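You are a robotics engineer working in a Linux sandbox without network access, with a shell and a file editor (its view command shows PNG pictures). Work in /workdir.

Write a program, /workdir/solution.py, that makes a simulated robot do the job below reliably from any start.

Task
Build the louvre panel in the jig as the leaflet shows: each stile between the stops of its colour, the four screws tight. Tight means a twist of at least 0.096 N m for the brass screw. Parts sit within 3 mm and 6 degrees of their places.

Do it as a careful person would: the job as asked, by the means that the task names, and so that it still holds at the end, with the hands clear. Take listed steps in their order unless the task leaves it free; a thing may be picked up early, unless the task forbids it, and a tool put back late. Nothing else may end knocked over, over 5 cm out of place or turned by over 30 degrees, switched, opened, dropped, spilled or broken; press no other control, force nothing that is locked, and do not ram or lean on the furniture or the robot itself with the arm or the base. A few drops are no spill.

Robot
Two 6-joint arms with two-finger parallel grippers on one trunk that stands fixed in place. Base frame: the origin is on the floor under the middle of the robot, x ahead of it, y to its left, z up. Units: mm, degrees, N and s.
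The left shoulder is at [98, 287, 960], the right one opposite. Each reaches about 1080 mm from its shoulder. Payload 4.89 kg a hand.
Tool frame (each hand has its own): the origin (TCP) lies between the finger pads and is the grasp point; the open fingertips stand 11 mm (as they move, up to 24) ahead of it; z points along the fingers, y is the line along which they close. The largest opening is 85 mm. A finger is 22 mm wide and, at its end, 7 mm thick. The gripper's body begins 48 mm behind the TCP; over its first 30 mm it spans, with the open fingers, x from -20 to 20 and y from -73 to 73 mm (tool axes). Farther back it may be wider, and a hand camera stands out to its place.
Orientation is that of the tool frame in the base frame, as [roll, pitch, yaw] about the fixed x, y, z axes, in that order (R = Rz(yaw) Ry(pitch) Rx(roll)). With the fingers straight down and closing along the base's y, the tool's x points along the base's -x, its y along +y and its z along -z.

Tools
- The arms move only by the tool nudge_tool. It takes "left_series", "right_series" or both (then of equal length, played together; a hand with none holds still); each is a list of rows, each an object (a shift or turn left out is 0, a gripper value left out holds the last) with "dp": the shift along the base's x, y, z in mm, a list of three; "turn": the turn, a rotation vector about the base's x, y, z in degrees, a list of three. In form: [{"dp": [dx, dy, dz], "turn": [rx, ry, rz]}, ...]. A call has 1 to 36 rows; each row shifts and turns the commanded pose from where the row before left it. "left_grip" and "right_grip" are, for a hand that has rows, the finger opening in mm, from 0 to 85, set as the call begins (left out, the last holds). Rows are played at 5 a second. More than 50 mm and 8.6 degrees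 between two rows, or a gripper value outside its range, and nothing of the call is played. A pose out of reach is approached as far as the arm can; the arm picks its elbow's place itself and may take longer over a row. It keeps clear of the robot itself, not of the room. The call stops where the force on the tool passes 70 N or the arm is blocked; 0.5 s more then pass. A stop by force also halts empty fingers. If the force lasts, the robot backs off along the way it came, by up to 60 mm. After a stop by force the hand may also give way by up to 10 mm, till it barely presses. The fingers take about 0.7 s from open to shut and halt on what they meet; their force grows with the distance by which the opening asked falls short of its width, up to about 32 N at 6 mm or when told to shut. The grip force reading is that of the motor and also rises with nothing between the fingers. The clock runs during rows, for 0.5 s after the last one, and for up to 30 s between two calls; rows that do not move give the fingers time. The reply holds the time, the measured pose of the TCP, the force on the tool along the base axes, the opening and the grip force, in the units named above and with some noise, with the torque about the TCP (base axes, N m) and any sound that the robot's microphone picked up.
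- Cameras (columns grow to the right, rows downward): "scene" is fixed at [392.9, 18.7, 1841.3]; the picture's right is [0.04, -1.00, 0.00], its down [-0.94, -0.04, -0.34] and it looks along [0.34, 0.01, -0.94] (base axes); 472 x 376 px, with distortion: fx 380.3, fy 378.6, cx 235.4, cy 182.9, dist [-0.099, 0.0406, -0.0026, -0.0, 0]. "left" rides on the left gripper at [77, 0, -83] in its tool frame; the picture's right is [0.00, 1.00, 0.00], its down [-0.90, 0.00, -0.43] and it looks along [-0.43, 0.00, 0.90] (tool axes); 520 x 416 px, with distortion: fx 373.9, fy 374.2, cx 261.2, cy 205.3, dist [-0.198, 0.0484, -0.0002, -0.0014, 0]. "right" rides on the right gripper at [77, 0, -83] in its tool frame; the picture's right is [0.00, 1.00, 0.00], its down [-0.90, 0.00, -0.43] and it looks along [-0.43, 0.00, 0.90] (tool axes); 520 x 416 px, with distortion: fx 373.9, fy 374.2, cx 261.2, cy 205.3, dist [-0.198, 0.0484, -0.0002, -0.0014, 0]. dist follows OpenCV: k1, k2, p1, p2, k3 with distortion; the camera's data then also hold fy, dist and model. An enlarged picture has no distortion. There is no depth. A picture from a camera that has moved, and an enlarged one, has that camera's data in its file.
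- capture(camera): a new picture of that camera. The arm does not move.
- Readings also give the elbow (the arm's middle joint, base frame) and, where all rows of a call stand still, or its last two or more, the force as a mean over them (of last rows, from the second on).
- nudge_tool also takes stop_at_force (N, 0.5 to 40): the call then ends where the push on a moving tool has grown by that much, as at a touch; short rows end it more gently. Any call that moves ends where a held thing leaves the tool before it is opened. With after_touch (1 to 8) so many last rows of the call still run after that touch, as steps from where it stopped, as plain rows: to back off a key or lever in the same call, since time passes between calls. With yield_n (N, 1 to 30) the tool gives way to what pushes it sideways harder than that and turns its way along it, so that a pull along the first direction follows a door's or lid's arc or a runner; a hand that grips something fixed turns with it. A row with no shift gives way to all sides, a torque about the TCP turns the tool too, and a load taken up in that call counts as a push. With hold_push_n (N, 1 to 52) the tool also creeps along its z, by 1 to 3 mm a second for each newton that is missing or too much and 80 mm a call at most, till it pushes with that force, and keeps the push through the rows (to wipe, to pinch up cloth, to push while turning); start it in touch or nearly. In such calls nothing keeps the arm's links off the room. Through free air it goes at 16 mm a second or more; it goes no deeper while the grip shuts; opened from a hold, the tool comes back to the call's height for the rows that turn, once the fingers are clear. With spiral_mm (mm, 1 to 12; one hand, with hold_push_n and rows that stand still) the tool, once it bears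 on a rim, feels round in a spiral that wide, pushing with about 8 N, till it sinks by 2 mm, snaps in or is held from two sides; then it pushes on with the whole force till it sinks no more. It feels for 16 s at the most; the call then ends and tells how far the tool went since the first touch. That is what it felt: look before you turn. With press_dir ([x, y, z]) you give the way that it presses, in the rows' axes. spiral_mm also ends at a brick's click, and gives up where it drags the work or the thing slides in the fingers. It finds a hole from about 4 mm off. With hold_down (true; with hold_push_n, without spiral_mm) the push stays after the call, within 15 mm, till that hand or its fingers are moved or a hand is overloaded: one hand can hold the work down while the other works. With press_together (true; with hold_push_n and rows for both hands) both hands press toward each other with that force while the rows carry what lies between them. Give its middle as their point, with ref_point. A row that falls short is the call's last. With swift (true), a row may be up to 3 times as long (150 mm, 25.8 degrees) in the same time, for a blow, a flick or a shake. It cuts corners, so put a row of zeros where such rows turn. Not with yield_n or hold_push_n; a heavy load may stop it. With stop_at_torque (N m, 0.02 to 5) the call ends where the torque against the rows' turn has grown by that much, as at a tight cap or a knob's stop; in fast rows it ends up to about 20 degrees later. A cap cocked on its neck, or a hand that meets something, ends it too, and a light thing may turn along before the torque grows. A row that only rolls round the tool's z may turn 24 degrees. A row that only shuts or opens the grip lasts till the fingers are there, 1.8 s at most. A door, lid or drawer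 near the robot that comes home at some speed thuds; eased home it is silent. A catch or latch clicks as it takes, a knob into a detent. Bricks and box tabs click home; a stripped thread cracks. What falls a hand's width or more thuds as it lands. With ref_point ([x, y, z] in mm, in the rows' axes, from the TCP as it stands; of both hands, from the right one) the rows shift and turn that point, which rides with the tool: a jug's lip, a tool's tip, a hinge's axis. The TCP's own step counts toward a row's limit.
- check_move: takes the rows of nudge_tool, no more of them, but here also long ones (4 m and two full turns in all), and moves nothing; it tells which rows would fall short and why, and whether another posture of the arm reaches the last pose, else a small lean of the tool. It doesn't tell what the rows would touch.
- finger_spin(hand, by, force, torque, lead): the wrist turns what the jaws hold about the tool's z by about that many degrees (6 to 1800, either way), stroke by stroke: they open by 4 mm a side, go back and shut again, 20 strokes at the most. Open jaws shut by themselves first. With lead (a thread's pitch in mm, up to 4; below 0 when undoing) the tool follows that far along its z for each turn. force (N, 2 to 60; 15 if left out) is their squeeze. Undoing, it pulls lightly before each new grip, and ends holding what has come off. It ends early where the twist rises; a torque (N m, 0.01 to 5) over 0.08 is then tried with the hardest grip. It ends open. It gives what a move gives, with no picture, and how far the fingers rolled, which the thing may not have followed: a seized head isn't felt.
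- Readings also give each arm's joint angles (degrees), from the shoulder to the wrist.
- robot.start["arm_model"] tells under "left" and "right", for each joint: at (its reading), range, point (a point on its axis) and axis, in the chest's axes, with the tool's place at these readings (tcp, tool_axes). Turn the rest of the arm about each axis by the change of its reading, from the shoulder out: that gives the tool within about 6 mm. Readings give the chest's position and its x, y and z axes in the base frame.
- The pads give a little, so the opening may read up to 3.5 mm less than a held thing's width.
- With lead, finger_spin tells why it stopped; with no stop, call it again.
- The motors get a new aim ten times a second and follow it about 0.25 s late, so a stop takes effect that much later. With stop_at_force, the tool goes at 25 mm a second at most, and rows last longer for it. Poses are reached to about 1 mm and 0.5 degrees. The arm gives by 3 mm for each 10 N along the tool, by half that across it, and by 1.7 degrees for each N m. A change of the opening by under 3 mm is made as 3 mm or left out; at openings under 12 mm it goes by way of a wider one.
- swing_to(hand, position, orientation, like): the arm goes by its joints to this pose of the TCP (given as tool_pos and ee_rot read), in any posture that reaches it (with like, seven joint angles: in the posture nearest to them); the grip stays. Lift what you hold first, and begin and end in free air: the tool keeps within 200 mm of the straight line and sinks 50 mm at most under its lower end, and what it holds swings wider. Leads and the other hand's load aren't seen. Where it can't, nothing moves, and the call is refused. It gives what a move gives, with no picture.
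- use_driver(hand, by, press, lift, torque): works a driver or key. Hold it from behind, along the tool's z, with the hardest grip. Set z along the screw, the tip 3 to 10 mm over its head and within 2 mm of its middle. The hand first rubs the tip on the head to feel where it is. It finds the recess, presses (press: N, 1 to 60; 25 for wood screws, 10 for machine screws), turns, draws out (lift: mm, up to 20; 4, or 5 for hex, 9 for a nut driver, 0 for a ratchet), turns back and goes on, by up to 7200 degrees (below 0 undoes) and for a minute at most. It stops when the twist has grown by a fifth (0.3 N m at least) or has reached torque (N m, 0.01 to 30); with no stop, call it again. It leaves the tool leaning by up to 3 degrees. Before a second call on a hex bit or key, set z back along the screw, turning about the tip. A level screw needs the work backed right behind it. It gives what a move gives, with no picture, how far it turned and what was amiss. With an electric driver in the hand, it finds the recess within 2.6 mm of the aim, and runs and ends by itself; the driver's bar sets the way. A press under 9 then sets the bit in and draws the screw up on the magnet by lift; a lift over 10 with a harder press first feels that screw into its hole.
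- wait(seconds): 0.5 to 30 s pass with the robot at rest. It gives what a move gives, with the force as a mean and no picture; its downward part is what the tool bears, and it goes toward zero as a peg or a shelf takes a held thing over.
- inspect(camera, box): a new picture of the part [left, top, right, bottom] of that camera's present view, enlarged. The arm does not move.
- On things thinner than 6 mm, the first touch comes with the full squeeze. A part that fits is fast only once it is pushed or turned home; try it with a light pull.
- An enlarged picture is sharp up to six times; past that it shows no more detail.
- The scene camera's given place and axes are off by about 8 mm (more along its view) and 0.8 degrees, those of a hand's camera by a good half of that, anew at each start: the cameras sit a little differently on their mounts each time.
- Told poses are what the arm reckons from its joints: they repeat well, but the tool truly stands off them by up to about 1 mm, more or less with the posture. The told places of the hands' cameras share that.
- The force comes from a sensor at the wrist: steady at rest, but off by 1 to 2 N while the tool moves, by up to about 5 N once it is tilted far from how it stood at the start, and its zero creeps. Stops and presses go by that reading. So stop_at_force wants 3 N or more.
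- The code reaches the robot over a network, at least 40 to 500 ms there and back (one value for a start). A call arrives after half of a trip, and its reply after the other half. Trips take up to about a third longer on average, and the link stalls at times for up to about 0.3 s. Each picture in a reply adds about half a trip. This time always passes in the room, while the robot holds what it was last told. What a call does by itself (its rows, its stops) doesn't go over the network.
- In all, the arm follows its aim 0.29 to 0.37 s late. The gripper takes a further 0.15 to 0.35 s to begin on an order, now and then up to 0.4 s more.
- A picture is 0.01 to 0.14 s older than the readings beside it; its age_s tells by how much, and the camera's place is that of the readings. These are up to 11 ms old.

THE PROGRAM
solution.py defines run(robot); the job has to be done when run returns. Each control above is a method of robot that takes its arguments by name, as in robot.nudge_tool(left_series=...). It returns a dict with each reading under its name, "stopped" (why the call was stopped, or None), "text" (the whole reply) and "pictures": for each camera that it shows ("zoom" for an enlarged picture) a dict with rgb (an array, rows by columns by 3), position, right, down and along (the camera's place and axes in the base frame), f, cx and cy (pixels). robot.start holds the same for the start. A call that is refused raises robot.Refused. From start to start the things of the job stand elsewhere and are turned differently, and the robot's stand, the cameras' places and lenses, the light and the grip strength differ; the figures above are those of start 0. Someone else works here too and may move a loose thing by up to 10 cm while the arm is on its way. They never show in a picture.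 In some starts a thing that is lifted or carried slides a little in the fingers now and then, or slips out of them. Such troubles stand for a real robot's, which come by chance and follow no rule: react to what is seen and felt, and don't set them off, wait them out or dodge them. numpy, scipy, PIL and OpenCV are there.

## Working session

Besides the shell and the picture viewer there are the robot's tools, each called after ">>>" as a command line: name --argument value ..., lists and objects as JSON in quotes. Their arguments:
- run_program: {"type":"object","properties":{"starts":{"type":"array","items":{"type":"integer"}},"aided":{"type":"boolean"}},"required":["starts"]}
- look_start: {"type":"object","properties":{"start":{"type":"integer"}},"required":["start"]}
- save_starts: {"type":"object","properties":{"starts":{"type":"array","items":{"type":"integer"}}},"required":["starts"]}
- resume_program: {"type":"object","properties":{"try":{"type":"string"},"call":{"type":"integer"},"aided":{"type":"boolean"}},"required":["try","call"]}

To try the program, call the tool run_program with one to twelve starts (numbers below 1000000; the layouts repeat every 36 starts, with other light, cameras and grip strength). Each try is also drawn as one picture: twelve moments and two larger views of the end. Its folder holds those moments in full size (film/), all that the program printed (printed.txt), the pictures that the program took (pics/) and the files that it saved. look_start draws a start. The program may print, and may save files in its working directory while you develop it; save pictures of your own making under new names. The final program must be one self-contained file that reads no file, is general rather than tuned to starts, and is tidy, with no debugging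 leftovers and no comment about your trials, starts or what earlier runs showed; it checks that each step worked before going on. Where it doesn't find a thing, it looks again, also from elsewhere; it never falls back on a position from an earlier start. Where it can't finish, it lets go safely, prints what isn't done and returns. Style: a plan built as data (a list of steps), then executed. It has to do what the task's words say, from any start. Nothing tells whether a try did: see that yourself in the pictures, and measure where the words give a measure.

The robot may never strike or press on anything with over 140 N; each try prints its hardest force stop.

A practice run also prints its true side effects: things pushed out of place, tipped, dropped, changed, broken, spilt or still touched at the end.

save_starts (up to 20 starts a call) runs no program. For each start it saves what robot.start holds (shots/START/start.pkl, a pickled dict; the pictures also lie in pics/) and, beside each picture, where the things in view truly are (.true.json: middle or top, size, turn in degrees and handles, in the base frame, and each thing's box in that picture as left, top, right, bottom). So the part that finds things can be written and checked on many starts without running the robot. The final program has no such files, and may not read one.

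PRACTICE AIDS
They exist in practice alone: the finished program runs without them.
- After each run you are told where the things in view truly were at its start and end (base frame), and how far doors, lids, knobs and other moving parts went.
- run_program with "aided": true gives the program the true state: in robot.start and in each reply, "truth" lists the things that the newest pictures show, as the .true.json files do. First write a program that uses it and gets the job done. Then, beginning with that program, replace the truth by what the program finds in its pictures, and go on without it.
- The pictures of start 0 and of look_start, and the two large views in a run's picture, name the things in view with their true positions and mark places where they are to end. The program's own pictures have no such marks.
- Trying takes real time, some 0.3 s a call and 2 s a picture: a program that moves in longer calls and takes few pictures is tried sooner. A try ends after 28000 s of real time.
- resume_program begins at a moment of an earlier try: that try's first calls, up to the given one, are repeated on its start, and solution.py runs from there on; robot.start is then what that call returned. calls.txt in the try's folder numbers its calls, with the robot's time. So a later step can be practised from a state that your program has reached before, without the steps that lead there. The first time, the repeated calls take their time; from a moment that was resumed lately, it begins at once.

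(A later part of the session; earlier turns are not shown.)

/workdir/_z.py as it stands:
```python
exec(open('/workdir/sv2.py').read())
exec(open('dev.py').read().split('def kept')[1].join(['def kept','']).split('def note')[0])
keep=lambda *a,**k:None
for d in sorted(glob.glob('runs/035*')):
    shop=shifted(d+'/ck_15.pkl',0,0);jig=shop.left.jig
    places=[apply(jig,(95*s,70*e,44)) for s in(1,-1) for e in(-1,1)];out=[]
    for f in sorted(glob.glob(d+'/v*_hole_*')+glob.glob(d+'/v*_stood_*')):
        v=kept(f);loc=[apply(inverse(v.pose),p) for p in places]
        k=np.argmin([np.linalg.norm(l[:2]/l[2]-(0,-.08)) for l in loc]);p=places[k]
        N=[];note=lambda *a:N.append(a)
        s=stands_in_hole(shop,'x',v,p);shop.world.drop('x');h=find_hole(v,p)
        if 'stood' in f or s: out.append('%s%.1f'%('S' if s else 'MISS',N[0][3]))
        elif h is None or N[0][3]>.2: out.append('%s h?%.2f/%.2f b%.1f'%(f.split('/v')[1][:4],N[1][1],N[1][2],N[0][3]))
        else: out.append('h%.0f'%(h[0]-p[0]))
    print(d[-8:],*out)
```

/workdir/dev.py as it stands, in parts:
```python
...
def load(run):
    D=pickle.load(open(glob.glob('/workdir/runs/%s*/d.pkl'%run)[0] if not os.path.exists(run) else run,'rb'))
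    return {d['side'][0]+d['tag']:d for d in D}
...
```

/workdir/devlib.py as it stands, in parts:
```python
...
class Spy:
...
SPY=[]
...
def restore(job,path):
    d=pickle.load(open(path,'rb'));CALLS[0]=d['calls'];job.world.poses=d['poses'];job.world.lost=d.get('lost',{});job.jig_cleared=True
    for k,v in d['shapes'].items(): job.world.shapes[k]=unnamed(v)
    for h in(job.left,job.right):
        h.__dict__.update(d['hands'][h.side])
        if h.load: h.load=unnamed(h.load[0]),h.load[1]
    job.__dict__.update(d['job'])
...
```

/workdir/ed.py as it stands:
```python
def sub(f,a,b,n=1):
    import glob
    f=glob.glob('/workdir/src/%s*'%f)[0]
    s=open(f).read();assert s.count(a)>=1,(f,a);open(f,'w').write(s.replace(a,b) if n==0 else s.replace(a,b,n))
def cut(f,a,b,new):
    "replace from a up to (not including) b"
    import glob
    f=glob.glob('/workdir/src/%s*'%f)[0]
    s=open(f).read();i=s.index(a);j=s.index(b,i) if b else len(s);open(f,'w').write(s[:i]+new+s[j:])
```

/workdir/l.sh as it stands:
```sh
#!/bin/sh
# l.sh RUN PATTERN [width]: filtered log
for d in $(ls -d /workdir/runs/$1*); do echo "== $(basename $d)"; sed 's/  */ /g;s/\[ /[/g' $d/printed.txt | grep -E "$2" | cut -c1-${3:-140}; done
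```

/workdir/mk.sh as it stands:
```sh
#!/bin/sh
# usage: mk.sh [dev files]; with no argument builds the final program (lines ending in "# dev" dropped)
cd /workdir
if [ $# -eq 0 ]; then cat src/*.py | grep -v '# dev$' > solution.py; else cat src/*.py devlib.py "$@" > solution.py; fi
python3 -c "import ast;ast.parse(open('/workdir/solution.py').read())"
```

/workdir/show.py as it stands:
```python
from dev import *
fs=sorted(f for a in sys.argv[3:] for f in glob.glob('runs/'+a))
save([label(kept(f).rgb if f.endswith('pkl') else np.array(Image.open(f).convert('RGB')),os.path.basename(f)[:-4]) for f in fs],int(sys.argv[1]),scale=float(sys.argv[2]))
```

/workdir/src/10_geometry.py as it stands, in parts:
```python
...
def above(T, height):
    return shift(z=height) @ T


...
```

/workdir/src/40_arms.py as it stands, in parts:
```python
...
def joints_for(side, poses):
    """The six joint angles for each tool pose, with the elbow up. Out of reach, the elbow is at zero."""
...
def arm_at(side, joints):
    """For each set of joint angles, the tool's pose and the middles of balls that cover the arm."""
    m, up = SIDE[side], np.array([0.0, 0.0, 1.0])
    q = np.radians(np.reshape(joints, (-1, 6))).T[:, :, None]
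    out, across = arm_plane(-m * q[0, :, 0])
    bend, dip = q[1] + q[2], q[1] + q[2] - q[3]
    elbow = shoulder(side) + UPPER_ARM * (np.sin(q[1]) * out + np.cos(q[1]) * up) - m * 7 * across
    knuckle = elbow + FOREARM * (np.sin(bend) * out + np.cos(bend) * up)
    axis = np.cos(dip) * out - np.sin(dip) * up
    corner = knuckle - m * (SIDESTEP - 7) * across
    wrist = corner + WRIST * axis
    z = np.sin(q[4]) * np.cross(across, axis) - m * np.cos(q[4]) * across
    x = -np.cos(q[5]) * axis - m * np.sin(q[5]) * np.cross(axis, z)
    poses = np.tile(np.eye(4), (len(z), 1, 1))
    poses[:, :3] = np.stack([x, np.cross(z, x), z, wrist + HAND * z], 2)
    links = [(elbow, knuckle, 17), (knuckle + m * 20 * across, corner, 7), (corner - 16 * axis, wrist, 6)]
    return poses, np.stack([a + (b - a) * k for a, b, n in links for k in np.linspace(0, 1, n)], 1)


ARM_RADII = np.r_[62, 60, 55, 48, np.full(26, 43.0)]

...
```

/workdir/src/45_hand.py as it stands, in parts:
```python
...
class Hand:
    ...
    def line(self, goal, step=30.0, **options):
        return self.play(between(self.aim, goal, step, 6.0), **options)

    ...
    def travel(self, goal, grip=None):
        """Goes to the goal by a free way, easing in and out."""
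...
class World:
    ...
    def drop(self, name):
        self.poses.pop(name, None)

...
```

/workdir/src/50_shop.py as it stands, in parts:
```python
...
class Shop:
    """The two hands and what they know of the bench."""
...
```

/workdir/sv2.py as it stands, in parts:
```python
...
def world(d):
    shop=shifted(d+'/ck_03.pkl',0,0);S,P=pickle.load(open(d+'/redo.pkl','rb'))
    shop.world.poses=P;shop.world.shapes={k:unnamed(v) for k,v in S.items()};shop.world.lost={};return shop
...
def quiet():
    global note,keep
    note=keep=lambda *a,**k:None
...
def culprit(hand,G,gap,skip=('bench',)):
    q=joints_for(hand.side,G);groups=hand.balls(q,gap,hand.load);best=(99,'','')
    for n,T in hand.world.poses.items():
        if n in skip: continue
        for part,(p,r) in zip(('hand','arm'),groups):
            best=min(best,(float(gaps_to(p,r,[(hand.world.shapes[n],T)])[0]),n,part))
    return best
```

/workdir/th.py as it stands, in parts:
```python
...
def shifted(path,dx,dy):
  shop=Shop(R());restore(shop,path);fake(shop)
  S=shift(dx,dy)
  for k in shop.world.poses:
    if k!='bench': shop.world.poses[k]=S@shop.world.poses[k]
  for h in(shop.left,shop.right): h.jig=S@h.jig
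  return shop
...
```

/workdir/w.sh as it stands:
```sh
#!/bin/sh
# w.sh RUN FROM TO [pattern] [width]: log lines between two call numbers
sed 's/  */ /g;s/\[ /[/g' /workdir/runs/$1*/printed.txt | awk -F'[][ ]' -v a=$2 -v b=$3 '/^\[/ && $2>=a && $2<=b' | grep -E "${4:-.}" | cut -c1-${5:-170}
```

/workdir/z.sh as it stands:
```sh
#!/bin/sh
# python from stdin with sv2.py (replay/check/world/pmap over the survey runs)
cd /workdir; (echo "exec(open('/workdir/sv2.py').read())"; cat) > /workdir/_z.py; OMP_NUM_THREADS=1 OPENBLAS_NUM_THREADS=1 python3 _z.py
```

```bash
cd /workdir && cut -c1-700 runs/038*/printed.txt | head -20
```

```text
0 0 64 [-0.7 -0.3 64.2] ['the left forearm leant on something, up to 5 N'] ['the left forearm leant on something, up to 5 N']
0 -20 62 [ -0.6 -21.1  61.7] ['the left forearm leant on something, up to 8 N'] ['the left forearm leant on something, up to 8 N']
0 -40 54 [ -0.7 -40.7  53.1] ['the left forearm leant on something, up to 6 N'] ['the left forearm leant on something, up to 6 N']
0 -55 32 [ -1.1 -55.4  30.5] ['the left forearm leant on something, up to 4 N'] ['the left forearm leant on something, up to 4 N']
0 -70 26 [ -0.9 -70.2  23.5] [] []
0 -85 26 [ -1.3 -86.3  24. ] [] []
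0 25 64 [-1.2 24.1 63. ] ['the left forearm leant on something, up to 5 N'] ['the left forearm leant on something, up to 5 N']
0 50 66 [-0.9 48.5 63.6] ['the left forearm leant on something, up to 4 N'] ['the left forearm leant on something, up to 4 N']
0 75 38 [-1.6 74.2 36.7] ['the left forearm leant on something, up to 11 N'] ['the left forearm leant on something, up to 11 N']
-25 0 64 [-26.1  -1.2  63.8] ['the left forearm leant on something, up to 11 N'] ['the left forearm leant on something, up to 11 N']
-45 0 58 [-46.   -0.9  56.9] ['the left forearm leant on something, up to 8 N'] ['the left forearm leant on something, up to 8 N']
-25 -40 50 [-25.8 -40.1  48.4] ['the left forearm leant on something, up to 6 N'] ['the left forearm leant on something, up to 6 N']
['stopped', 'text', 'clock', 'left_tool_pos', 'left_ee_rot', 'left_ft_force', 'left_torque', 'left_finger_gap', 'left_gripper_force', 'left_joint angles', 'left_elbow', 'right_tool_pos', 'right_ee_rot', 'right_ft_force', 'right_torque', 'right_finger_gap', 'right_gripper_force', 'right_joint angles', 'right_elbow', "left joints allow a turn about the tool's z of", 'the left forearm leant on something, up to 6 N', 'chest position', 'chest axes', 'truth', 'pictures']
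                                                                                                                                                                                                                                                                                                                                                                                                                                                                                                                                                                                                                                                                                                                            
```

```bash
cd /workdir && python3 - <<'E'
import json,glob,pickle
names=set()
for f in sorted(glob.glob('shots/*/pics/*.true.json')):
    d=json.load(open(f))
    ts=[t for v in d.values() if isinstance(v,list) for t in v if isinstance(t,dict)]
    for t in ts:
        n=t['name']
        if ('driver' in n or 'tool' in n): 
            k=(n,tuple(t.get('size',())),t['centre'][2] if 'centre' in t else 0)
            if k not in names: names.add(k);print(f,t)
E
python3 show.py 2 1.4 '035_start88/v*pre_driver*' '035_start97/v*pre_driver*'
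```

```text
shots/1/pics/000_left.true.json {'name': 'cross screwdriver', 'centre': [744.0, 377.0, 841.0], 'size': [32.0, 28.0, 190.0], 'yaw': 7.0, 'tilt': 1, 'foot_top_z': [746.0, 936.0], 'box': [291, 213, 333, 308]}
shots/19/pics/000_left.true.json {'name': 'electric cross screwdriver', 'centre': [823.0, 521.0, 899.0], 'size': [42.0, 42.0, 134.0], 'yaw': 10.0, 'tilt': 0, 'foot_top_z': [832.0, 966.0], 'box': [403, 414, 425, 432]}
```

View /workdir/pics/s.png

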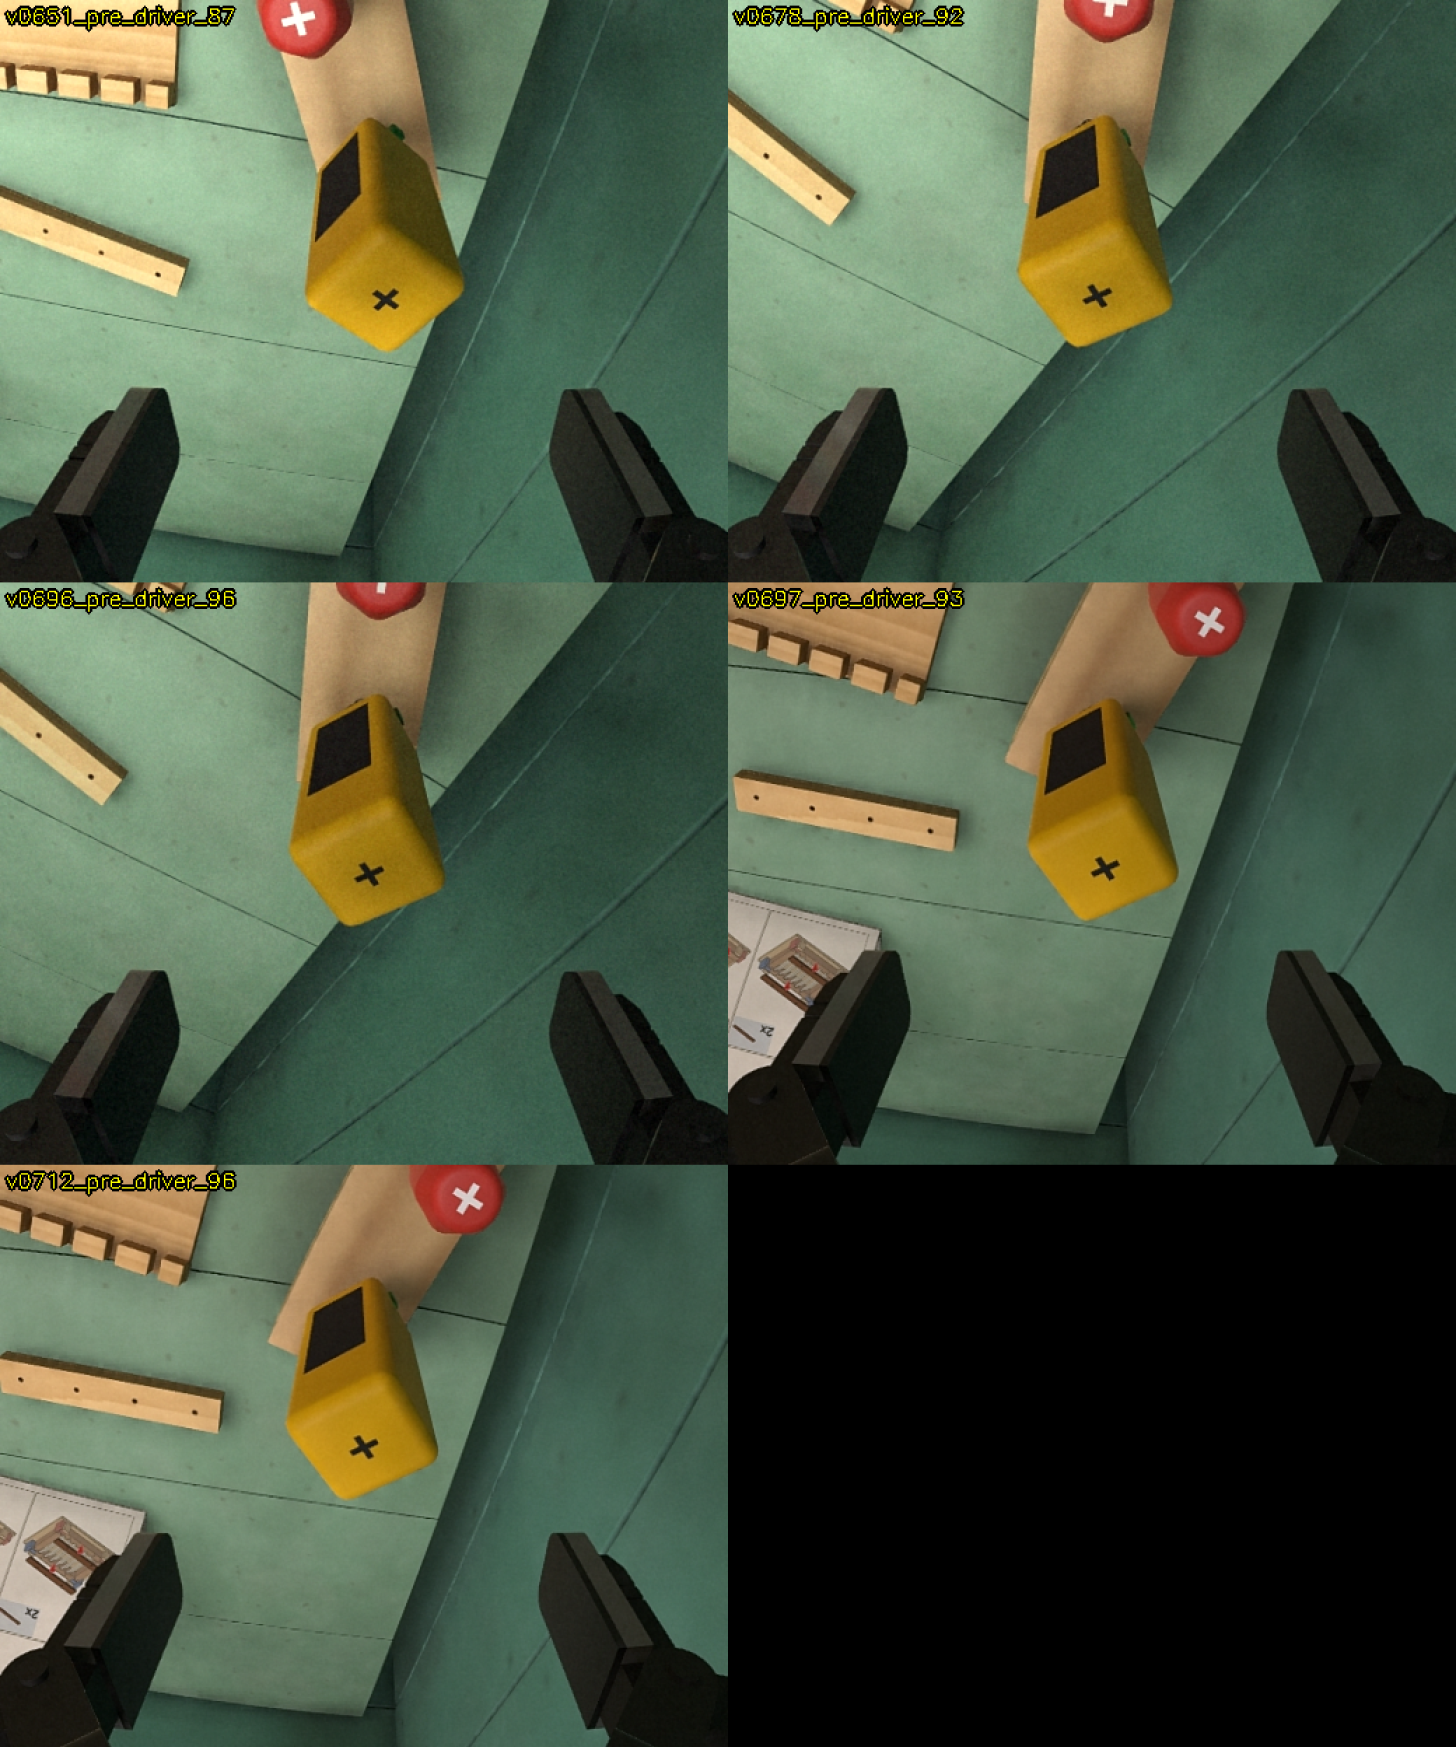

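```bash
cd /workdir
cat > /tmp/probe.py <<'E'
def run(robot):
    SPY.append(Spy(robot));shop=Shop(SPY[0]);restore(shop,'/workdir/runs/035_start105/ck_16.pkl');h=shop.left
    top=np.r_[shop.world.poses['driver'][:2,3],966.]
    shop.world.drop('leaflet')
    def pose_for(k,p,dip,swing,roll):
        def q_of(x): return np.r_[x,x[1]+x[2]-dip,swing,roll]
        x=least_squares(lambda x:arm_at('left',q_of(x))[1][0][k]-p,[0,50,60]).x
        return arm_at('left',q_of(x))[0][0]
    out=[]
    for dip,swing,roll,probes in(
        (-60,90,0,[(16,0,0,72),(16,0,50,72),(16,0,80,70),(16,0,110,70),(16,0,140,70),(16,0,170,66),(16,0,195,60),(16,0,-45,70),(16,0,-65,60)]),
        (0,150,-90,[(26,0,0,76),(29,0,0,90),(29,-40,0,90),(29,-65,0,80),(29,0,-40,70),(29,0,-65,60)]),
        (-10,140,-90,[(13,0,0,90),(11,0,0,90),(11,0,-40,80),(11,0,40,80)])):
        k,dx,dy,z0=probes[0];h.line(above(h.aim,60),20)
        h.travel(pose_for(k,top+(dx,dy,150),dip,swing,roll),30.)
        for k,dx,dy,z0 in probes:
            P=lambda z:pose_for(k,top+(dx,dy,z),dip,swing,roll)
            h.line(P(115),15);h.line(P(z0),8)
            for z in range(z0,20,-2):
                h.line(P(z),6)
                if 'leant' in h.reply['text'] or np.linalg.norm(h.force)>9 or h.reply['stopped']: break
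            q=np.delete(h.reply['left_joint angles'],2);hit=[s for s in h.reply['text'].split('\n') if 'leant' in s]
            h.line(P(115),8);t=[t for t in robot.capture(camera='scene')['truth'] if 'electric' in t['name']]
            print(dip,k,dx,dy,z,(arm_at('left',q)[1][0][k]-top).round(1),q,hit,t and (t[0]['centre'],t[0]['yaw']));out.append((q,hit,t))
    pickle.dump(out,open('probe.pkl','wb'));print(' '*3000)
E
./mk.sh /tmp/probe.py; ./z.sh <<'E'
quiet();shop=shifted('runs/035_start105/ck_16.pkl',0,0);h=shop.left;top=np.r_[shop.world.poses['driver'][:2,3],966.]
def pose_for(k,p,dip,swing,roll):
    def q_of(x): return np.r_[x,x[1]+x[2]-dip,swing,roll]
    x=least_squares(lambda x:arm_at('left',q_of(x))[1][0][k]-p,[0,50,60]).x
    return arm_at('left',q_of(x))[0][0]
for dip,swing,roll,probes in(
        (-60,90,0,[(16,0,0,72),(16,0,80,70),(16,0,140,70),(16,0,195,60),(16,0,-65,60)]),
        (0,150,-90,[(26,0,0,76),(29,0,0,90),(29,-65,0,80),(29,0,-65,60)]),
        (-10,140,-90,[(13,0,0,90),(11,0,0,90),(11,0,-40,80),(11,0,40,80)])):
    for k,dx,dy,z in probes:
        G=pose_for(k,top+(dx,dy,45),dip,swing,roll);print(k,dx,dy,joints_for('left',G)[0].round(),G[:3,3].round(),culprit(h,G,30.,('driver',)))
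E
```

```text
16 0 0 [ -1.  70.  34. 164.  90.   0.] [1102.  310.  977.] (45.48957824707031, 'hand driver', 'arm')
16 0 80 [ -7.  71.  32. 163.  90.  -0.] [1113.  417.  977.] (-4.5584716796875, 'wall', 'arm')
16 0 140 [-11.  74.  26. 160.  90.   0.] [1119.  498.  977.] (-64.3167724609375, 'wall', 'arm')
16 0 195 [-15.  78.  17. 155.  90.  -0.] [1123.  572.  977.] (-119.00811767578125, 'wall', 'arm')
16 0 -65 [  3.  70.  33. 164.  90.   0.] [1091.  223.  977.] (23.101957321166992, 'leaflet', 'hand')
26 0 0 [-11.  62.  50. 112. 150. -90.] [869. 650. 890.] (-108.3984375, 'wall', 'hand')
29 0 0 [-11.  52.  70. 122. 150. -90.] [800. 637. 890.] (-95.5198974609375, 'wall', 'hand')
29 -65 0 [-12.  45.  85. 130. 150. -90.] [732. 636. 890.] (-95.10467529296875, 'wall', 'hand')
29 0 -65 [ -6.  53.  69. 122. 150. -90.] [818. 574. 890.] (-31.7408447265625, 'wall', 'hand')
13 0 0 [ -1.  86.   0.  96. 140. -90.] [999. 493. 877.] (25.740768432617188, 'hand driver', 'arm')
11 0 0 [ -1.  86.   0.  96. 140. -90.] [999. 494. 877.] (25.82897186279297, 'hand driver', 'arm')
11 0 -40 [  2.  86.   0.  96. 140. -90.] [1002.  445.  877.] (25.322998046875, 'hand driver', 'arm')
11 0 40 [ -4.  86.   0.  96. 140. -90.] [994. 542. 877.] (2.19482421875, 'wall', 'hand')
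```

```bash
cd /workdir && cp /tmp/b.py sim_b.py; cp /tmp/d.py sim_d.py; cat /tmp/b.py; echo ------; cat /tmp/d.py; python3 - <<'E'
import pickle,numpy as np
np.set_printoptions(precision=0,suppress=True)
d=pickle.load(open('/workdir/shots/0/start.pkl','rb'));print([ (j['range']) for j in d['arm_model']['left']['joints']] if 'joints' in d['arm_model']['left'] else d['arm_model']['left'])
E
```

```text
LY=pickle.load(open('/workdir/lying.pkl','rb'))
def sim(d):
    quiet();out=[]
    for T in LY[d[-2:]]:
        shop=built(d);hand=shop.left;W=shop.world;log=[T[:2,3].round().tolist(),round(np.degrees(np.arctan2(T[1,2],T[0,2])))]
        hand.look=lambda:None;W.refit=lambda *a:True;hand.rest=lambda *a:None;hand.force=np.zeros(3)
        def grip(o):
            hand.gap=9 if o==0 else o
        hand.grip=grip
        global note
        note=lambda *a:log.append((round(a[2],1),*a[3:5])) if a[0]=='grasp' and a[2] not in(14,100) else None
        try:
            look_down_at(shop,T[:3,3],170)
            place=apply(hand.jig,(-95,70,44));seats=facing(place,STARTED,range(-45,46,15))
            options = [((60 - tilt) / 4, *lying_grasp(0, -tilt)[1:]) for tilt in (60, 56, 52, 48)]
            for k in range(5):
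                W.put('screw 4',SCREW,T)
                c=choose_grasp(hand,'screw 4',options,seats,30.)
                if c: take(hand,'screw 4',c,0,30.,True);log.append('TAKEN');hand.travel(above(seats[3],21)@inverse(hand.load[1]));break
                p=lay_handy(shop,'screw 4');T=W.lost['screw 4'];look_down_at(shop,p,170)
                log.append((apply(inverse(hand.jig),p)[:2].round().astype(int).tolist(),round(np.degrees(np.arctan2(T[1,2],T[0,2])))))
        except Trouble as t: log.append(str(t))
        out.append(log)
    return d[-2:],out
for r in pmap(sim,[by(n) for n in (37,55,56,57,68,69)]):
    for o in r[1]: print(r[0],*[str(x).replace('np.float64','') for x in o])
------
def sim(d):
    quiet();shop=built(d);hand=L=shop.left;r=shop.right;W=shop.world;log=[]
    for h in(L,r): h.look=lambda:None;h.rest=lambda *a:None;h.force=np.zeros(3)
    W.refit=lambda *a:True
    def grip(o): hand.gap=G[0] if o==0 else o
    hand.grip=grip;G=[9]
    global note
    note=lambda *a:log.append('g%.0f'%a[2]) if a[0]=='grasp' else log.append('h%.0f'%a[1]) if a[0]=='hold' else None
    def attempt(tag,f):
        try: f()
        except Trouble as t: log.append('!!'+tag+':'+str(t))
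    for k,(name,(side,end)) in enumerate(zip(SCREWS,itertools.product((1,-1),(-1,1)))):
        def f():
            place=apply(hand.jig,(95*side,HOLE_X*end,44));W.put(name,SCREW,shift(*place[:2],STARTED));T=W.poses.pop(name)
            try:
                look_down_at(shop,place,160)
                if k in(0,2): straighten_bead(shop,side)
                seats=facing(place,STARTED,range(-45,46,15))
                if 'screw block' not in W.poses: return
                B=W.poses['screw block'];hand.look_at(apply(B,(0,0,15)),220,tilt=20)
                for x in(-75,-25,25,75):
                    W.put(name,SCREW,facing(apply(B,(x,0,0)),BENCH+16,[0])[0])
                    options = [(abs(lean - 15) / 8 + abs(yaw) / 30, 9.0, turn(z=yaw) @ head_grasp(lean)) for lean in (0,10, 16, 22, 28, 33, 37) for yaw in (0, -25, 25, -50, 50,-75,75)]
                    c=choose_grasp(hand,name,options,seats,30.);g=log.pop()
                    if float(g[1:])>15: log.append('!%d/%d%s'%(k,x,g))
                take(hand,name,c,0,30.);seat=seats[best_seat(hand,[above(s,1) for s in seats],30.)];hand.travel(above(seat,21)@inverse(hand.load[1]));hand.line(above(hand.aim,-21));leave(hand,30.)
            finally: W.put(name,SCREW,T);hand.held=hand.load=None
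        attempt(name,f)
    G[0]=42
    def g():
        if 'driver' not in W.poses: return
        pick_driver(shop)
        for name in SCREWS:
            def f():
                shop.park(r)
                way=best_seat(L,[above(seat,2) for seat in driver_seats(shop,name)],20.)
                L.travel(above(driver_seats(shop,name)[way],16)@inverse(L.load[1]))
                [r.look_at(apply(W.poses[name], (0, 0, 22)), 200, yaw, 50, (0, -15, 15)) for yaw in (25, 95)]
                L.line(above(L.aim,-28))
                hold_bead(shop,name);r.line(above(r.aim,24));shop.park(r);L.line(above(L.aim,32))
            attempt(name,f)
        T=shop.driver_home;guess=flat(*T[:2,3],810,0);L.look_at(guess[:3, 3], 230, heading("left", guess[:3, 3]), 45);L.travel(above(T,85)@inverse(L.load[1]))
    attempt('driver',g)
    return d[-2:]+' '+' '.join(log)
print('\n'.join(pmap(sim,surveys())))
{'at': [-16.07, 9.02, 0.0, 87.45, 96.46, 89.96, -16.07], 'range': [[-170.0, 170.0], [-95.0, 112.0], [0.0, 0.0], [2.0, 164.0], [-66.0, 273.0], [-170.0, 170.0], [-175.0, 175.0]], 'point': [[60.0, 420.0, 0.0], [98.2, 287.4, 0.0], [98.2, 287.4, 0.0], [125.9, 431.7, 419.7], [500.2, 539.6, 375.6], [535.4, 417.5, 375.6], [631.5, 445.1, 275.6]], 'axis': [[0.0, 0.0, -1.0], [-0.2769, 0.9609, 0.0], [0.0, 0.0, 0.0], [-0.2769, 0.9609, 0.0], [0.2769, -0.9609, 0.0], [0.9609, 0.2769, -0.0002], [-0.0001, 0.0007, 1.0]], 'slides': [False, False, False, False, False, False, False], 'tcp': [631.5, 445.0, 133.5], 'tool_axes': [[-1.0, 0.0, -0.0001], [0.0, 1.0, -0.0007], [0.0001, -0.0007, -1.0]]}
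```

```bash
cd /workdir && python3 - <<'E'
from ed import *
sub('40','links = [(elbow, knuckle, 17), (knuckle + m * 20 * across, corner, 7), (corner - 16 * axis, wrist, 6)]','links = [(elbow, knuckle, 17), (knuckle - m * 11 * across, corner, 7), (corner - 16 * axis, wrist, 6)]')
sub('40','ARM_RADII = np.r_[62, 60, 55, 48, np.full(26, 43.0)]','ARM_RADII = np.r_[62, 60, 55, 48, np.full(13, 44.0), 65, 54, np.full(11, 44.0)]')
E
sed -i 's/for r in pmap(sim,\[by(n) for n in (37,55,56,57,68,69)\]):/for r in pmap(sim,[d for d in surveys() if len(LY.get(d[-2:],()))]):/' sim_b.py; time ./z.sh < sim_b.py
```

```text
36 [849.0, 411.0] 78 ((0.4), 9.0, 19.0) ([80, 400], -105) ((2.2), 9.0, 19.0) TAKEN
37 [926.0, 235.0] -145 ((4.3), 9.0, 19.0) TAKEN
37 [950.0, 79.0] 176 ((23.1), 24.0, 34.0) ([-120, 369], -135) ((1.1), 9.0, 19.0) TAKEN
39 [867.0, 453.0] 69 ((7.3), 24.0, 34.0) ([61, 340], -75) ((3.2), 9.0, 19.0) TAKEN
41 [849.0, 381.0] 132 ((3.6), 9.0, 19.0) ([121, 370], -120) ((2.3), 9.0, 19.0) TAKEN
41 [885.0, 300.0] -34 ((0.8), 9.0, 19.0) ([101, 310], -120) ((3.3), 9.0, 19.0) TAKEN
43 [974.0, 316.0] -32 ((5.3), 24.0, 34.0) ([62, 429], -105) ((1.5), 9.0, 19.0) TAKEN
44 [877.0, 141.0] 177 ((3.0), 24.0, 34.0) ([-120, 309], -120) ((1.1), 9.0, 19.0) TAKEN
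45 [873.0, 93.0] -169 ((3.0), 24.0, 34.0) ([-120, 490], -120) ((1.2), 9.0, 19.0) TAKEN
46 [935.0, 79.0] 177 ((2.3), 9.0, 19.0) ([179, 339], -120) ((5.1), 9.0, 19.0) TAKEN
47 [884.0, 371.0] -67 ((2.4), 9.0, 19.0) ([-120, 280], -120) ((1.1), 9.0, 19.0) TAKEN
51 [933.0, 346.0] -133 ((3.2), 9.0, 19.0) TAKEN
52 [868.0, 232.0] -112 ((2.4), 18.0, 28.0) ([62, 340], -90) ((5.4), 9.0, 14.0) TAKEN
53 [926.0, 392.0] 140 ((1.2), 9.0, 19.0) ([-121, 281], -135) ((1.1), 9.0, 19.0) TAKEN
53 [950.0, 20.0] -148 ((5.5), 9.0, 19.0) ([-121, 281], -135) ((1.1), 9.0, 19.0) TAKEN
54 [969.0, 478.0] -45 ((0.4), 9.0, 19.0) ([182, 309], -105) ((3.7), 9.0, 19.0) TAKEN
55 [1044.0, 405.0] -89 ((8.5), 24.0, 34.0) ([80, 369], -105) ((5.3), 9.0, 19.0) TAKEN
56 [1035.0, 273.0] -23 ((13.3), 24.0, 34.0) ([59, 311], -90) ((1.8), 9.0, 19.0) ([78, 341], -105) ((4.1), 9.0, 19.0) TAKEN
57 [976.0, 384.0] -92 ((15.3), 18.0, 28.0) ([40, 220], -105) ((0.8), 9.0, 19.0) ([-40, 430], -90) ((5.5), 9.0, 14.0) TAKEN
59 [859.0, 404.0] -167 ((2.3), 9.0, 19.0) ([80, 370], -90) ((1.5), 9.0, 19.0) TAKEN
59 [941.0, 96.0] -46 ((1.2), 9.0, 19.0) ([80, 370], -105) ((1.9), 9.0, 19.0) TAKEN
61 [930.0, 544.0] 168 ((5.1), 18.0, 28.0) ([61, 189], 135) ((4.7), 9.0, 19.0) TAKEN
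63 [954.0, 394.0] 179 ((5.8), 24.0, 34.0) ([58, 460], -90) ((1.2), 9.0, 19.0) TAKEN
64 [882.0, 361.0] -107 ((3.8), 9.0, 19.0) TAKEN
65 [894.0, 283.0] -166 ((4.4), 9.0, 19.0) TAKEN
67 [956.0, 403.0] 155 ((8.3), 24.0, 34.0) ([-120, 460], -120) ((3.6), 9.0, 19.0) TAKEN
68 [1060.0, 370.0] -134 ((14.5), 18.0, 23.0) ([80, 370], -90) ((1.1), 9.0, 19.0) TAKEN
68 [876.0, 264.0] 7 ((0.5), 9.0, 19.0) ([180, 490], -90) ((1.5), 9.0, 19.0) TAKEN
69 [1021.0, 277.0] -63 ((7.8), 24.0, 34.0) ([19, 430], -30) ((2.1), 9.0, 19.0) ([39, 190], 90) ((2.5), 9.0, 19.0) ([-21, 460], -105) ((3.5), 9.0, 19.0) TAKEN
69 [927.0, 95.0] -143 ((3.4), 24.0, 34.0) ([139, 310], -120) ((5.3), 9.0, 19.0) TAKEN
70 [869.0, 481.0] 34 ((2.6), 9.0, 19.0) ([79, 340], -90) ((4.5), 9.0, 19.0) TAKEN
70 [840.0, 242.0] -2 ((3.0), 24.0, 34.0) ([79, 340], -90) ((4.5), 9.0, 19.0) TAKEN
71 [955.0, 306.0] 24 ((1.1), 9.0, 19.0) ([-120, 310], -135) ((1.1), 9.0, 19.0) TAKEN
real	0m53.050s
user	1m42.271s
sys	0m0.739s
```

```bash
cd /workdir && ./w.sh 035_start92 850 905 'sight|drive|SUNK|TROUBLE|DONE|load|twist|SOUND' 175; ./l.sh 035 'SUNK' 60 | awk '/==/{printf "\n%s ",$2} /SUNK/{printf "%s:%s/%s ",$5,$6,$7}'
```

```text
[850 1752] sight 0.77 [1.69 0.74 -219.69] [0.25 0.33 0.57 0.55 0.42 0. ] 0.89 [1.47 -0.41 -0.46]
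[856 1765] drive [-2.11 0.75 6.13] [0.18 0.1 0.2 ] [-0.32 0.38 -2.46 -0.06 -0.08 -0. ] 42.00
[857 1769] drive [-1.81 0.73 6.37] [0.15 0. 0.2 ] [-0.02 0.38 -5.26 -0.06 -0.08 -0. ] 42.00
[858 1773] drive [-1.87 0.57 6.19] [0.14 -0.01 0.19] [-0.52 0.48 -7.36 -0.08 -0.19 -0.02] 42.00
[859 1777] drive [-1.84 0.32 6.12] [0.24 0. 0.18] [-0.42 -0.22 -9.66 0.08 -0.2 0.04] 42.00
[860 1780] drive [-1.63 0.44 6.21] [0.16 0.03 0.2 ] [-0.32 0.28 -11.96 -0.13 -0.15 -0.1 ] 42.00
[861 1784] drive [-1.77 0.84 6.58] [0.24 0.02 0.37] [-0.42 -0.12 -12.96 0.08 -0.2 0.24] 42.00
[861 1784] SUNK screw 3 False 787.27
[866 1793] twist 0.08 [-2.43 0.71 -0.23] [0.23 0.17 0.31] <[731.5 -169.1 994.2] r[179.9 51.8 139.8]>
[870 1802] TROUBLE tighten screw 3 the screw has not been driven home None None
[876 1810] load 42.00 0.97 0.96 [-0.04 -0.05 -0.01 0.03 -0.03 -0.1 ]
[884 1823] sight 0.77 [1.5 0.08 -218.01] [0.29 0.39 0.79 0.58 0.45 0. ] 0.93 [0.93 -0.46 -0.45]
[890 1835] drive [-2.63 0.06 6.61] [0.12 0.16 0.44] [-0.06 0.19 -0.2 -0.22 -0.07 0.34] 42.00
[890 1835] SUNK screw 3 False 787.36
[895 1844] twist 0.17 [-2.27 0.1 3.44] [0.22 0.12 0.39] <[732.6 -168.7 994.2] r[-179.3 51.7 140.5]>
[896 1845] twist 0.02 [-2.1 0.2 3.5] [0.27 0.12 0.24] <[732.5 -168.8 994.2] r[-179.4 51.7 140.9]>
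[900 1854] TROUBLE tighten screw 3 the screw has not been driven home None None

035_start104 1:False/787.53 1:True/787.56 2:True/787.09 3:True/787.84 
035_start105 1:True/787.04 
035_start73 1:True/787.04 2:True/787.22 3:True/787.40 
035_start75 1:True/786.82 2:True/787.09 3:True/787.27 
035_start88 1:True/786.83 2:True/786.87 3:True/786.77 4:True/786.39 
035_start89 1:True/786.93 2:False/786.07 2:True/787.27 3:True/787.25 
035_start91 1:True/786.93 2:True/786.49 3:True/786.95 4:True/787.04 
035_start92 1:True/787.12 2:True/787.38 3:False/787.27 3:False/787.36 3:False/787.30 3:False/787.14 3:True/787.48 4:False/787.42 4:True/787.34 
035_start93 1:True/787.11 2:True/787.35 3:True/786.36 4:True/786.21 
035_start97 1:True/787.68 2:True/787.65 3:True/787.41 4:True/787.36 
```

```bash
cd /workdir && for r in 88 92 93 97 104 89 91; do echo == $r; ./w.sh 035_start$r 0 2000 'drive \[|SUNK|SOUND' 200 | grep -B2 SUNK | grep -v '^--' | awk '/SOUND/{printf "%s%s ",$4,$5} /drive/{gsub(/[][]/,"");last=$6" Tz "$9" dz "$12} /SUNK/{print $1,$5,$6,"Fz",last}'; done; grep -h SOUND runs/035*/printed.txt | cut -d']' -f2 | sort | uniq -c
```

```text
== 88
[727 1 True Fz 6.26 Tz 0.69 dz -14.23
[756 2 True Fz 6.38 Tz 0.45 dz -13.61
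[789 3 True Fz 6.88 Tz 0.6 dz -13.87
[817 4 True Fz 6.27 Tz 0.59 dz -14.66
== 92
[798 1 True Fz 6.57 Tz 0.55 dz -12.72
[829 2 True Fz 6.99 Tz 0.53 dz -13.17
[861 3 False Fz 6.58 Tz 0.37 dz -12.96
[890 3 False Fz 6.61 Tz 0.44 dz -0.2
[916 3 False Fz 6.39 Tz 0.38 dz -1.79
[942 3 False Fz 6.41 Tz 0.43 dz -3.04
[968 3 True Fz 6.57 Tz 0.5 dz -2.58
[999 4 False Fz 6.75 Tz 0.4 dz -12.63
[1025 4 True Fz 6.67 Tz 0.74 dz -2.72
== 93
click [841 1 True Fz 6.26 Tz 0.44 dz -13.47
click [870 2 True Fz 6.65 Tz 0.55 dz -13.76
[898 3 True Fz 5.08 Tz 0.82 dz -13.84
click [924 4 True Fz 6.55 Tz 0.72 dz -14.57
== 97
click [741 1 True Fz 5.59 Tz 0.45 dz -13.17
click [768 2 True Fz 6.63 Tz 0.32 dz -13.07
click [798 3 True Fz 6.49 Tz 0.74 dz -12.95
click [826 4 True Fz 6.2 Tz 0.59 dz -13.62
== 104
[957 1 False Fz 6.73 Tz 0.35 dz -14.49
[985 1 True Fz 6.38 Tz 0.43 dz -2.72
[1014 2 True Fz 6.51 Tz 0.44 dz -14.57
[1044 3 True Fz 6.6 Tz 0.82 dz -13.05
== 89
click [1027 1 True Fz 6.28 Tz 0.6 dz -13.98
[1069 2 False Fz 6.67 Tz 0.08 dz -14.82
click [1097 2 True Fz 5.19 Tz 0.75 dz -2.37
click [1124 3 True Fz 6.06 Tz 0.59 dz -14.41
== 91
click [829 1 True Fz 5.21 Tz 0.52 dz -13.53
click [855 2 True Fz 5.39 Tz 0.49 dz -13.73
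click [880 3 True Fz 4.87 Tz 0.51 dz -13.56
click [910 4 True Fz 5.28 Tz 0.41 dz -14.65
     24  SOUND click
```

```bash
cd /workdir && ./w.sh 035_start88 826 900 '' 175; ./w.sh 035_start92 1034 1100 '' 175;  ./w.sh 035_start97 836 900 '' 175; ./w.sh 035_start93 934 999 '' 175
```

```text
[828 1583] DONE 22 tighten screw 4 tries 0 cpu 57.94
[831 1588] socket 1.00 [-1.38 -4.76 -0. ]
[834 1596] load 42.00 0.98 0.93 [-0.07 -0.24 0.56 0.49 -0.12 0.07]
[838 1601] down False [-1. 0. -2.3] [-0.06 0.11 0.09] [0.49 0.54 66.35 0.12 0.21 -0.11]
[839 1606] down False [-1.4 -0.6 -2.2] [-0.08 0.03 0.05] [0.39 0.44 56.45 -0.03 0.13 -0.16]
[840 1607] down True [-1.3 -0.6 -1.2] [-0.21 0.09 0.06] [0.59 0.44 54.05 -0.09 0.24 -0.08]
[841 1608] down True [-1.2 -0.8 -3. ] [-0.01 0.04 0.07] [0.29 -0.06 53.25 -0. 0.19 -0.08]
[842 1610] TROUBLE put the driver back the driver does not go into its place None None
[847 1620] socket 1.00 [-1.32 -4.43 -0. ]
[850 1626] load 42.00 0.94 0.73 [-0.76 -1.4 -0.64 1.94 -0.99 0.21]
[853 1630] down False [-1.8 0. -2.3] [-0.03 -0.02 -0.06] [0.22 -0.6 67.05 0. 0.24 -0.2 ]
[854 1636] down False [-0.8 -0.2 -1.5] [-0.13 -0.05 -0.01] [0.72 0.1 56.35 -0.1 0.05 -0.21]
[855 1640] down False [-0.1 -1. -1.6] [-0.1 -0.21 0.01] [0.82 -0.3 5.35 -0.1 0.05 -0.21]
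[856 1643] down True [0.1 -0.7 -1.8] [-0.06 -0.27 -0.04] [0.62 -0.6 0.25 -0.01 -0. -0.21]
[859 1647] DONE 23 put the driver back tries 1 cpu 60.30
[862 1653] DONE 24 clear the hands tries 0 cpu 60.33
[862 1653] ALL DONE
[1036 2116] DONE 22 tighten screw 4 tries 1 cpu 55.04
[1039 2121] socket 1.00 [0.14 -4.29 -0. ]
[1042 2128] load 42.00 1.00 1.00 [0.15 0.38 0.06 -0.27 0.28 0.35]
[1046 2133] down False [-0.5 -0.6 -2.4] [-0.02 0.03 0. ] [0.91 -0.11 66.69 -0.03 0.31 0.26]
[1047 2139] down False [-1.2 -0.8 -2.5] [-0.06 0.09 -0.01] [1.01 -0.41 55.09 -0.05 0.43 0.24]
[1048 2140] down True [-0.7 -0.8 -2.1] [0.03 -0.03 -0.01] [0.61 -0.21 53.99 0.02 0.36 0.24]
[1049 2142] TROUBLE put the driver back the driver does not go into its place None None
[1054 2150] socket 1.00 [-0.11 -4.54 -0. ]
[1057 2158] load 42.00 1.00 1.00 [0.1 0.19 0.06 -0.19 0.27 0.23]
[1060 2163] down False [-1.1 -0.4 -2. ] [-0.04 0.01 -0.03] [0.14 0.05 66.15 -0.14 0.09 0.09]
[1061 2168] down False [-0.9 -1.1 -2.5] [0.04 -0.05 0.02] [-0.36 0.05 56.05 -0.18 0.05 0.01]
[1062 2169] down True [-1. -1.4 -2.5] [-0.05 -0.07 -0.01] [-0.06 0.05 52.95 -0.34 0.03 0.06]
[1063 2173] down False [-0.8 -1.9 -2.2] [-0.12 -0.04 -0.02] [0.24 -0.45 5.85 -0.04 -0.09 0.01]
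[1064 2176] down True [-0.4 -1.3 -1.3] [-0.16 0. 0.01] [-0.36 -0.95 -0.05 -0.04 -0.09 0.01]
[1067 2181] DONE 23 put the driver back tries 1 cpu 57.53
[1070 2189] DONE 24 clear the hands tries 0 cpu 57.88
[1070 2189] ALL DONE
[837 1467] DONE 22 tighten screw 4 tries 0 cpu 45.78
[840 1475] socket 1.00 [-0.8 -3.81 -0. ]
[843 1478] load 42.00 0.97 0.86 [-0.02 0.07 -0.11 -0. 0.06 0.2 ]
[847 1483] down False [0.3 0.2 -4.9] [-0.02 -0.01 -0.01] [-0.27 0.26 66.95 -0.15 0.2 -0.07]
[848 1488] down False [-0.2 -0.1 -3.8] [-0.07 0. 0. ] [-0.17 0.46 55.25 -0.15 0.2 -0.07]
[849 1492] down False [-0.6 -1. -4.8] [0. -0.05 0. ] [-0.17 0.46 6.45 -0.26 0.24 -0.15]
[850 1495] down True [1. -0.3 -3.3] [0. 0.07 0.08] [-0.77 0.26 0.05 -0.15 0.2 -0.07]
[853 1499] DONE 23 put the driver back tries 0 cpu 46.07
[855 1503] DONE 24 clear the hands tries 0 cpu 46.10
[855 1503] ALL DONE
[935 1791] DONE 22 tighten screw 4 tries 0 cpu 75.69
[938 1798] socket 1.00 [-2.86 -4.69 -0. ]
[941 1804] load 42.00 1.00 1.00 [0.3 0.17 1.12 -0.67 0.69 -0.01]
[945 1809] down False [1.4 -1.5 -2.7] [0. 0. 0.01] [0.49 -0.56 67.22 0.33 0.06 0.16]
[946 1814] down False [0.9 -2.3 -2.2] [-0.15 0.06 0. ] [-0.41 -1.26 56.02 0.04 0.21 0.1 ]
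[947 1818] down False [1.6 -2.3 -2.7] [-0.15 0.02 0.03] [0.49 -1.16 5.22 0.31 0.18 0.14]
[948 1821] down True [1.8 -2.3 -1.5] [-0.17 0.13 0.06] [0.39 -1.76 -0.08 0.31 0.18 0.14]
[951 1826] DONE 23 put the driver back tries 0 cpu 76.52
[953 1830] DONE 24 clear the hands tries 0 cpu 76.71
[953 1830] ALL DONE
```

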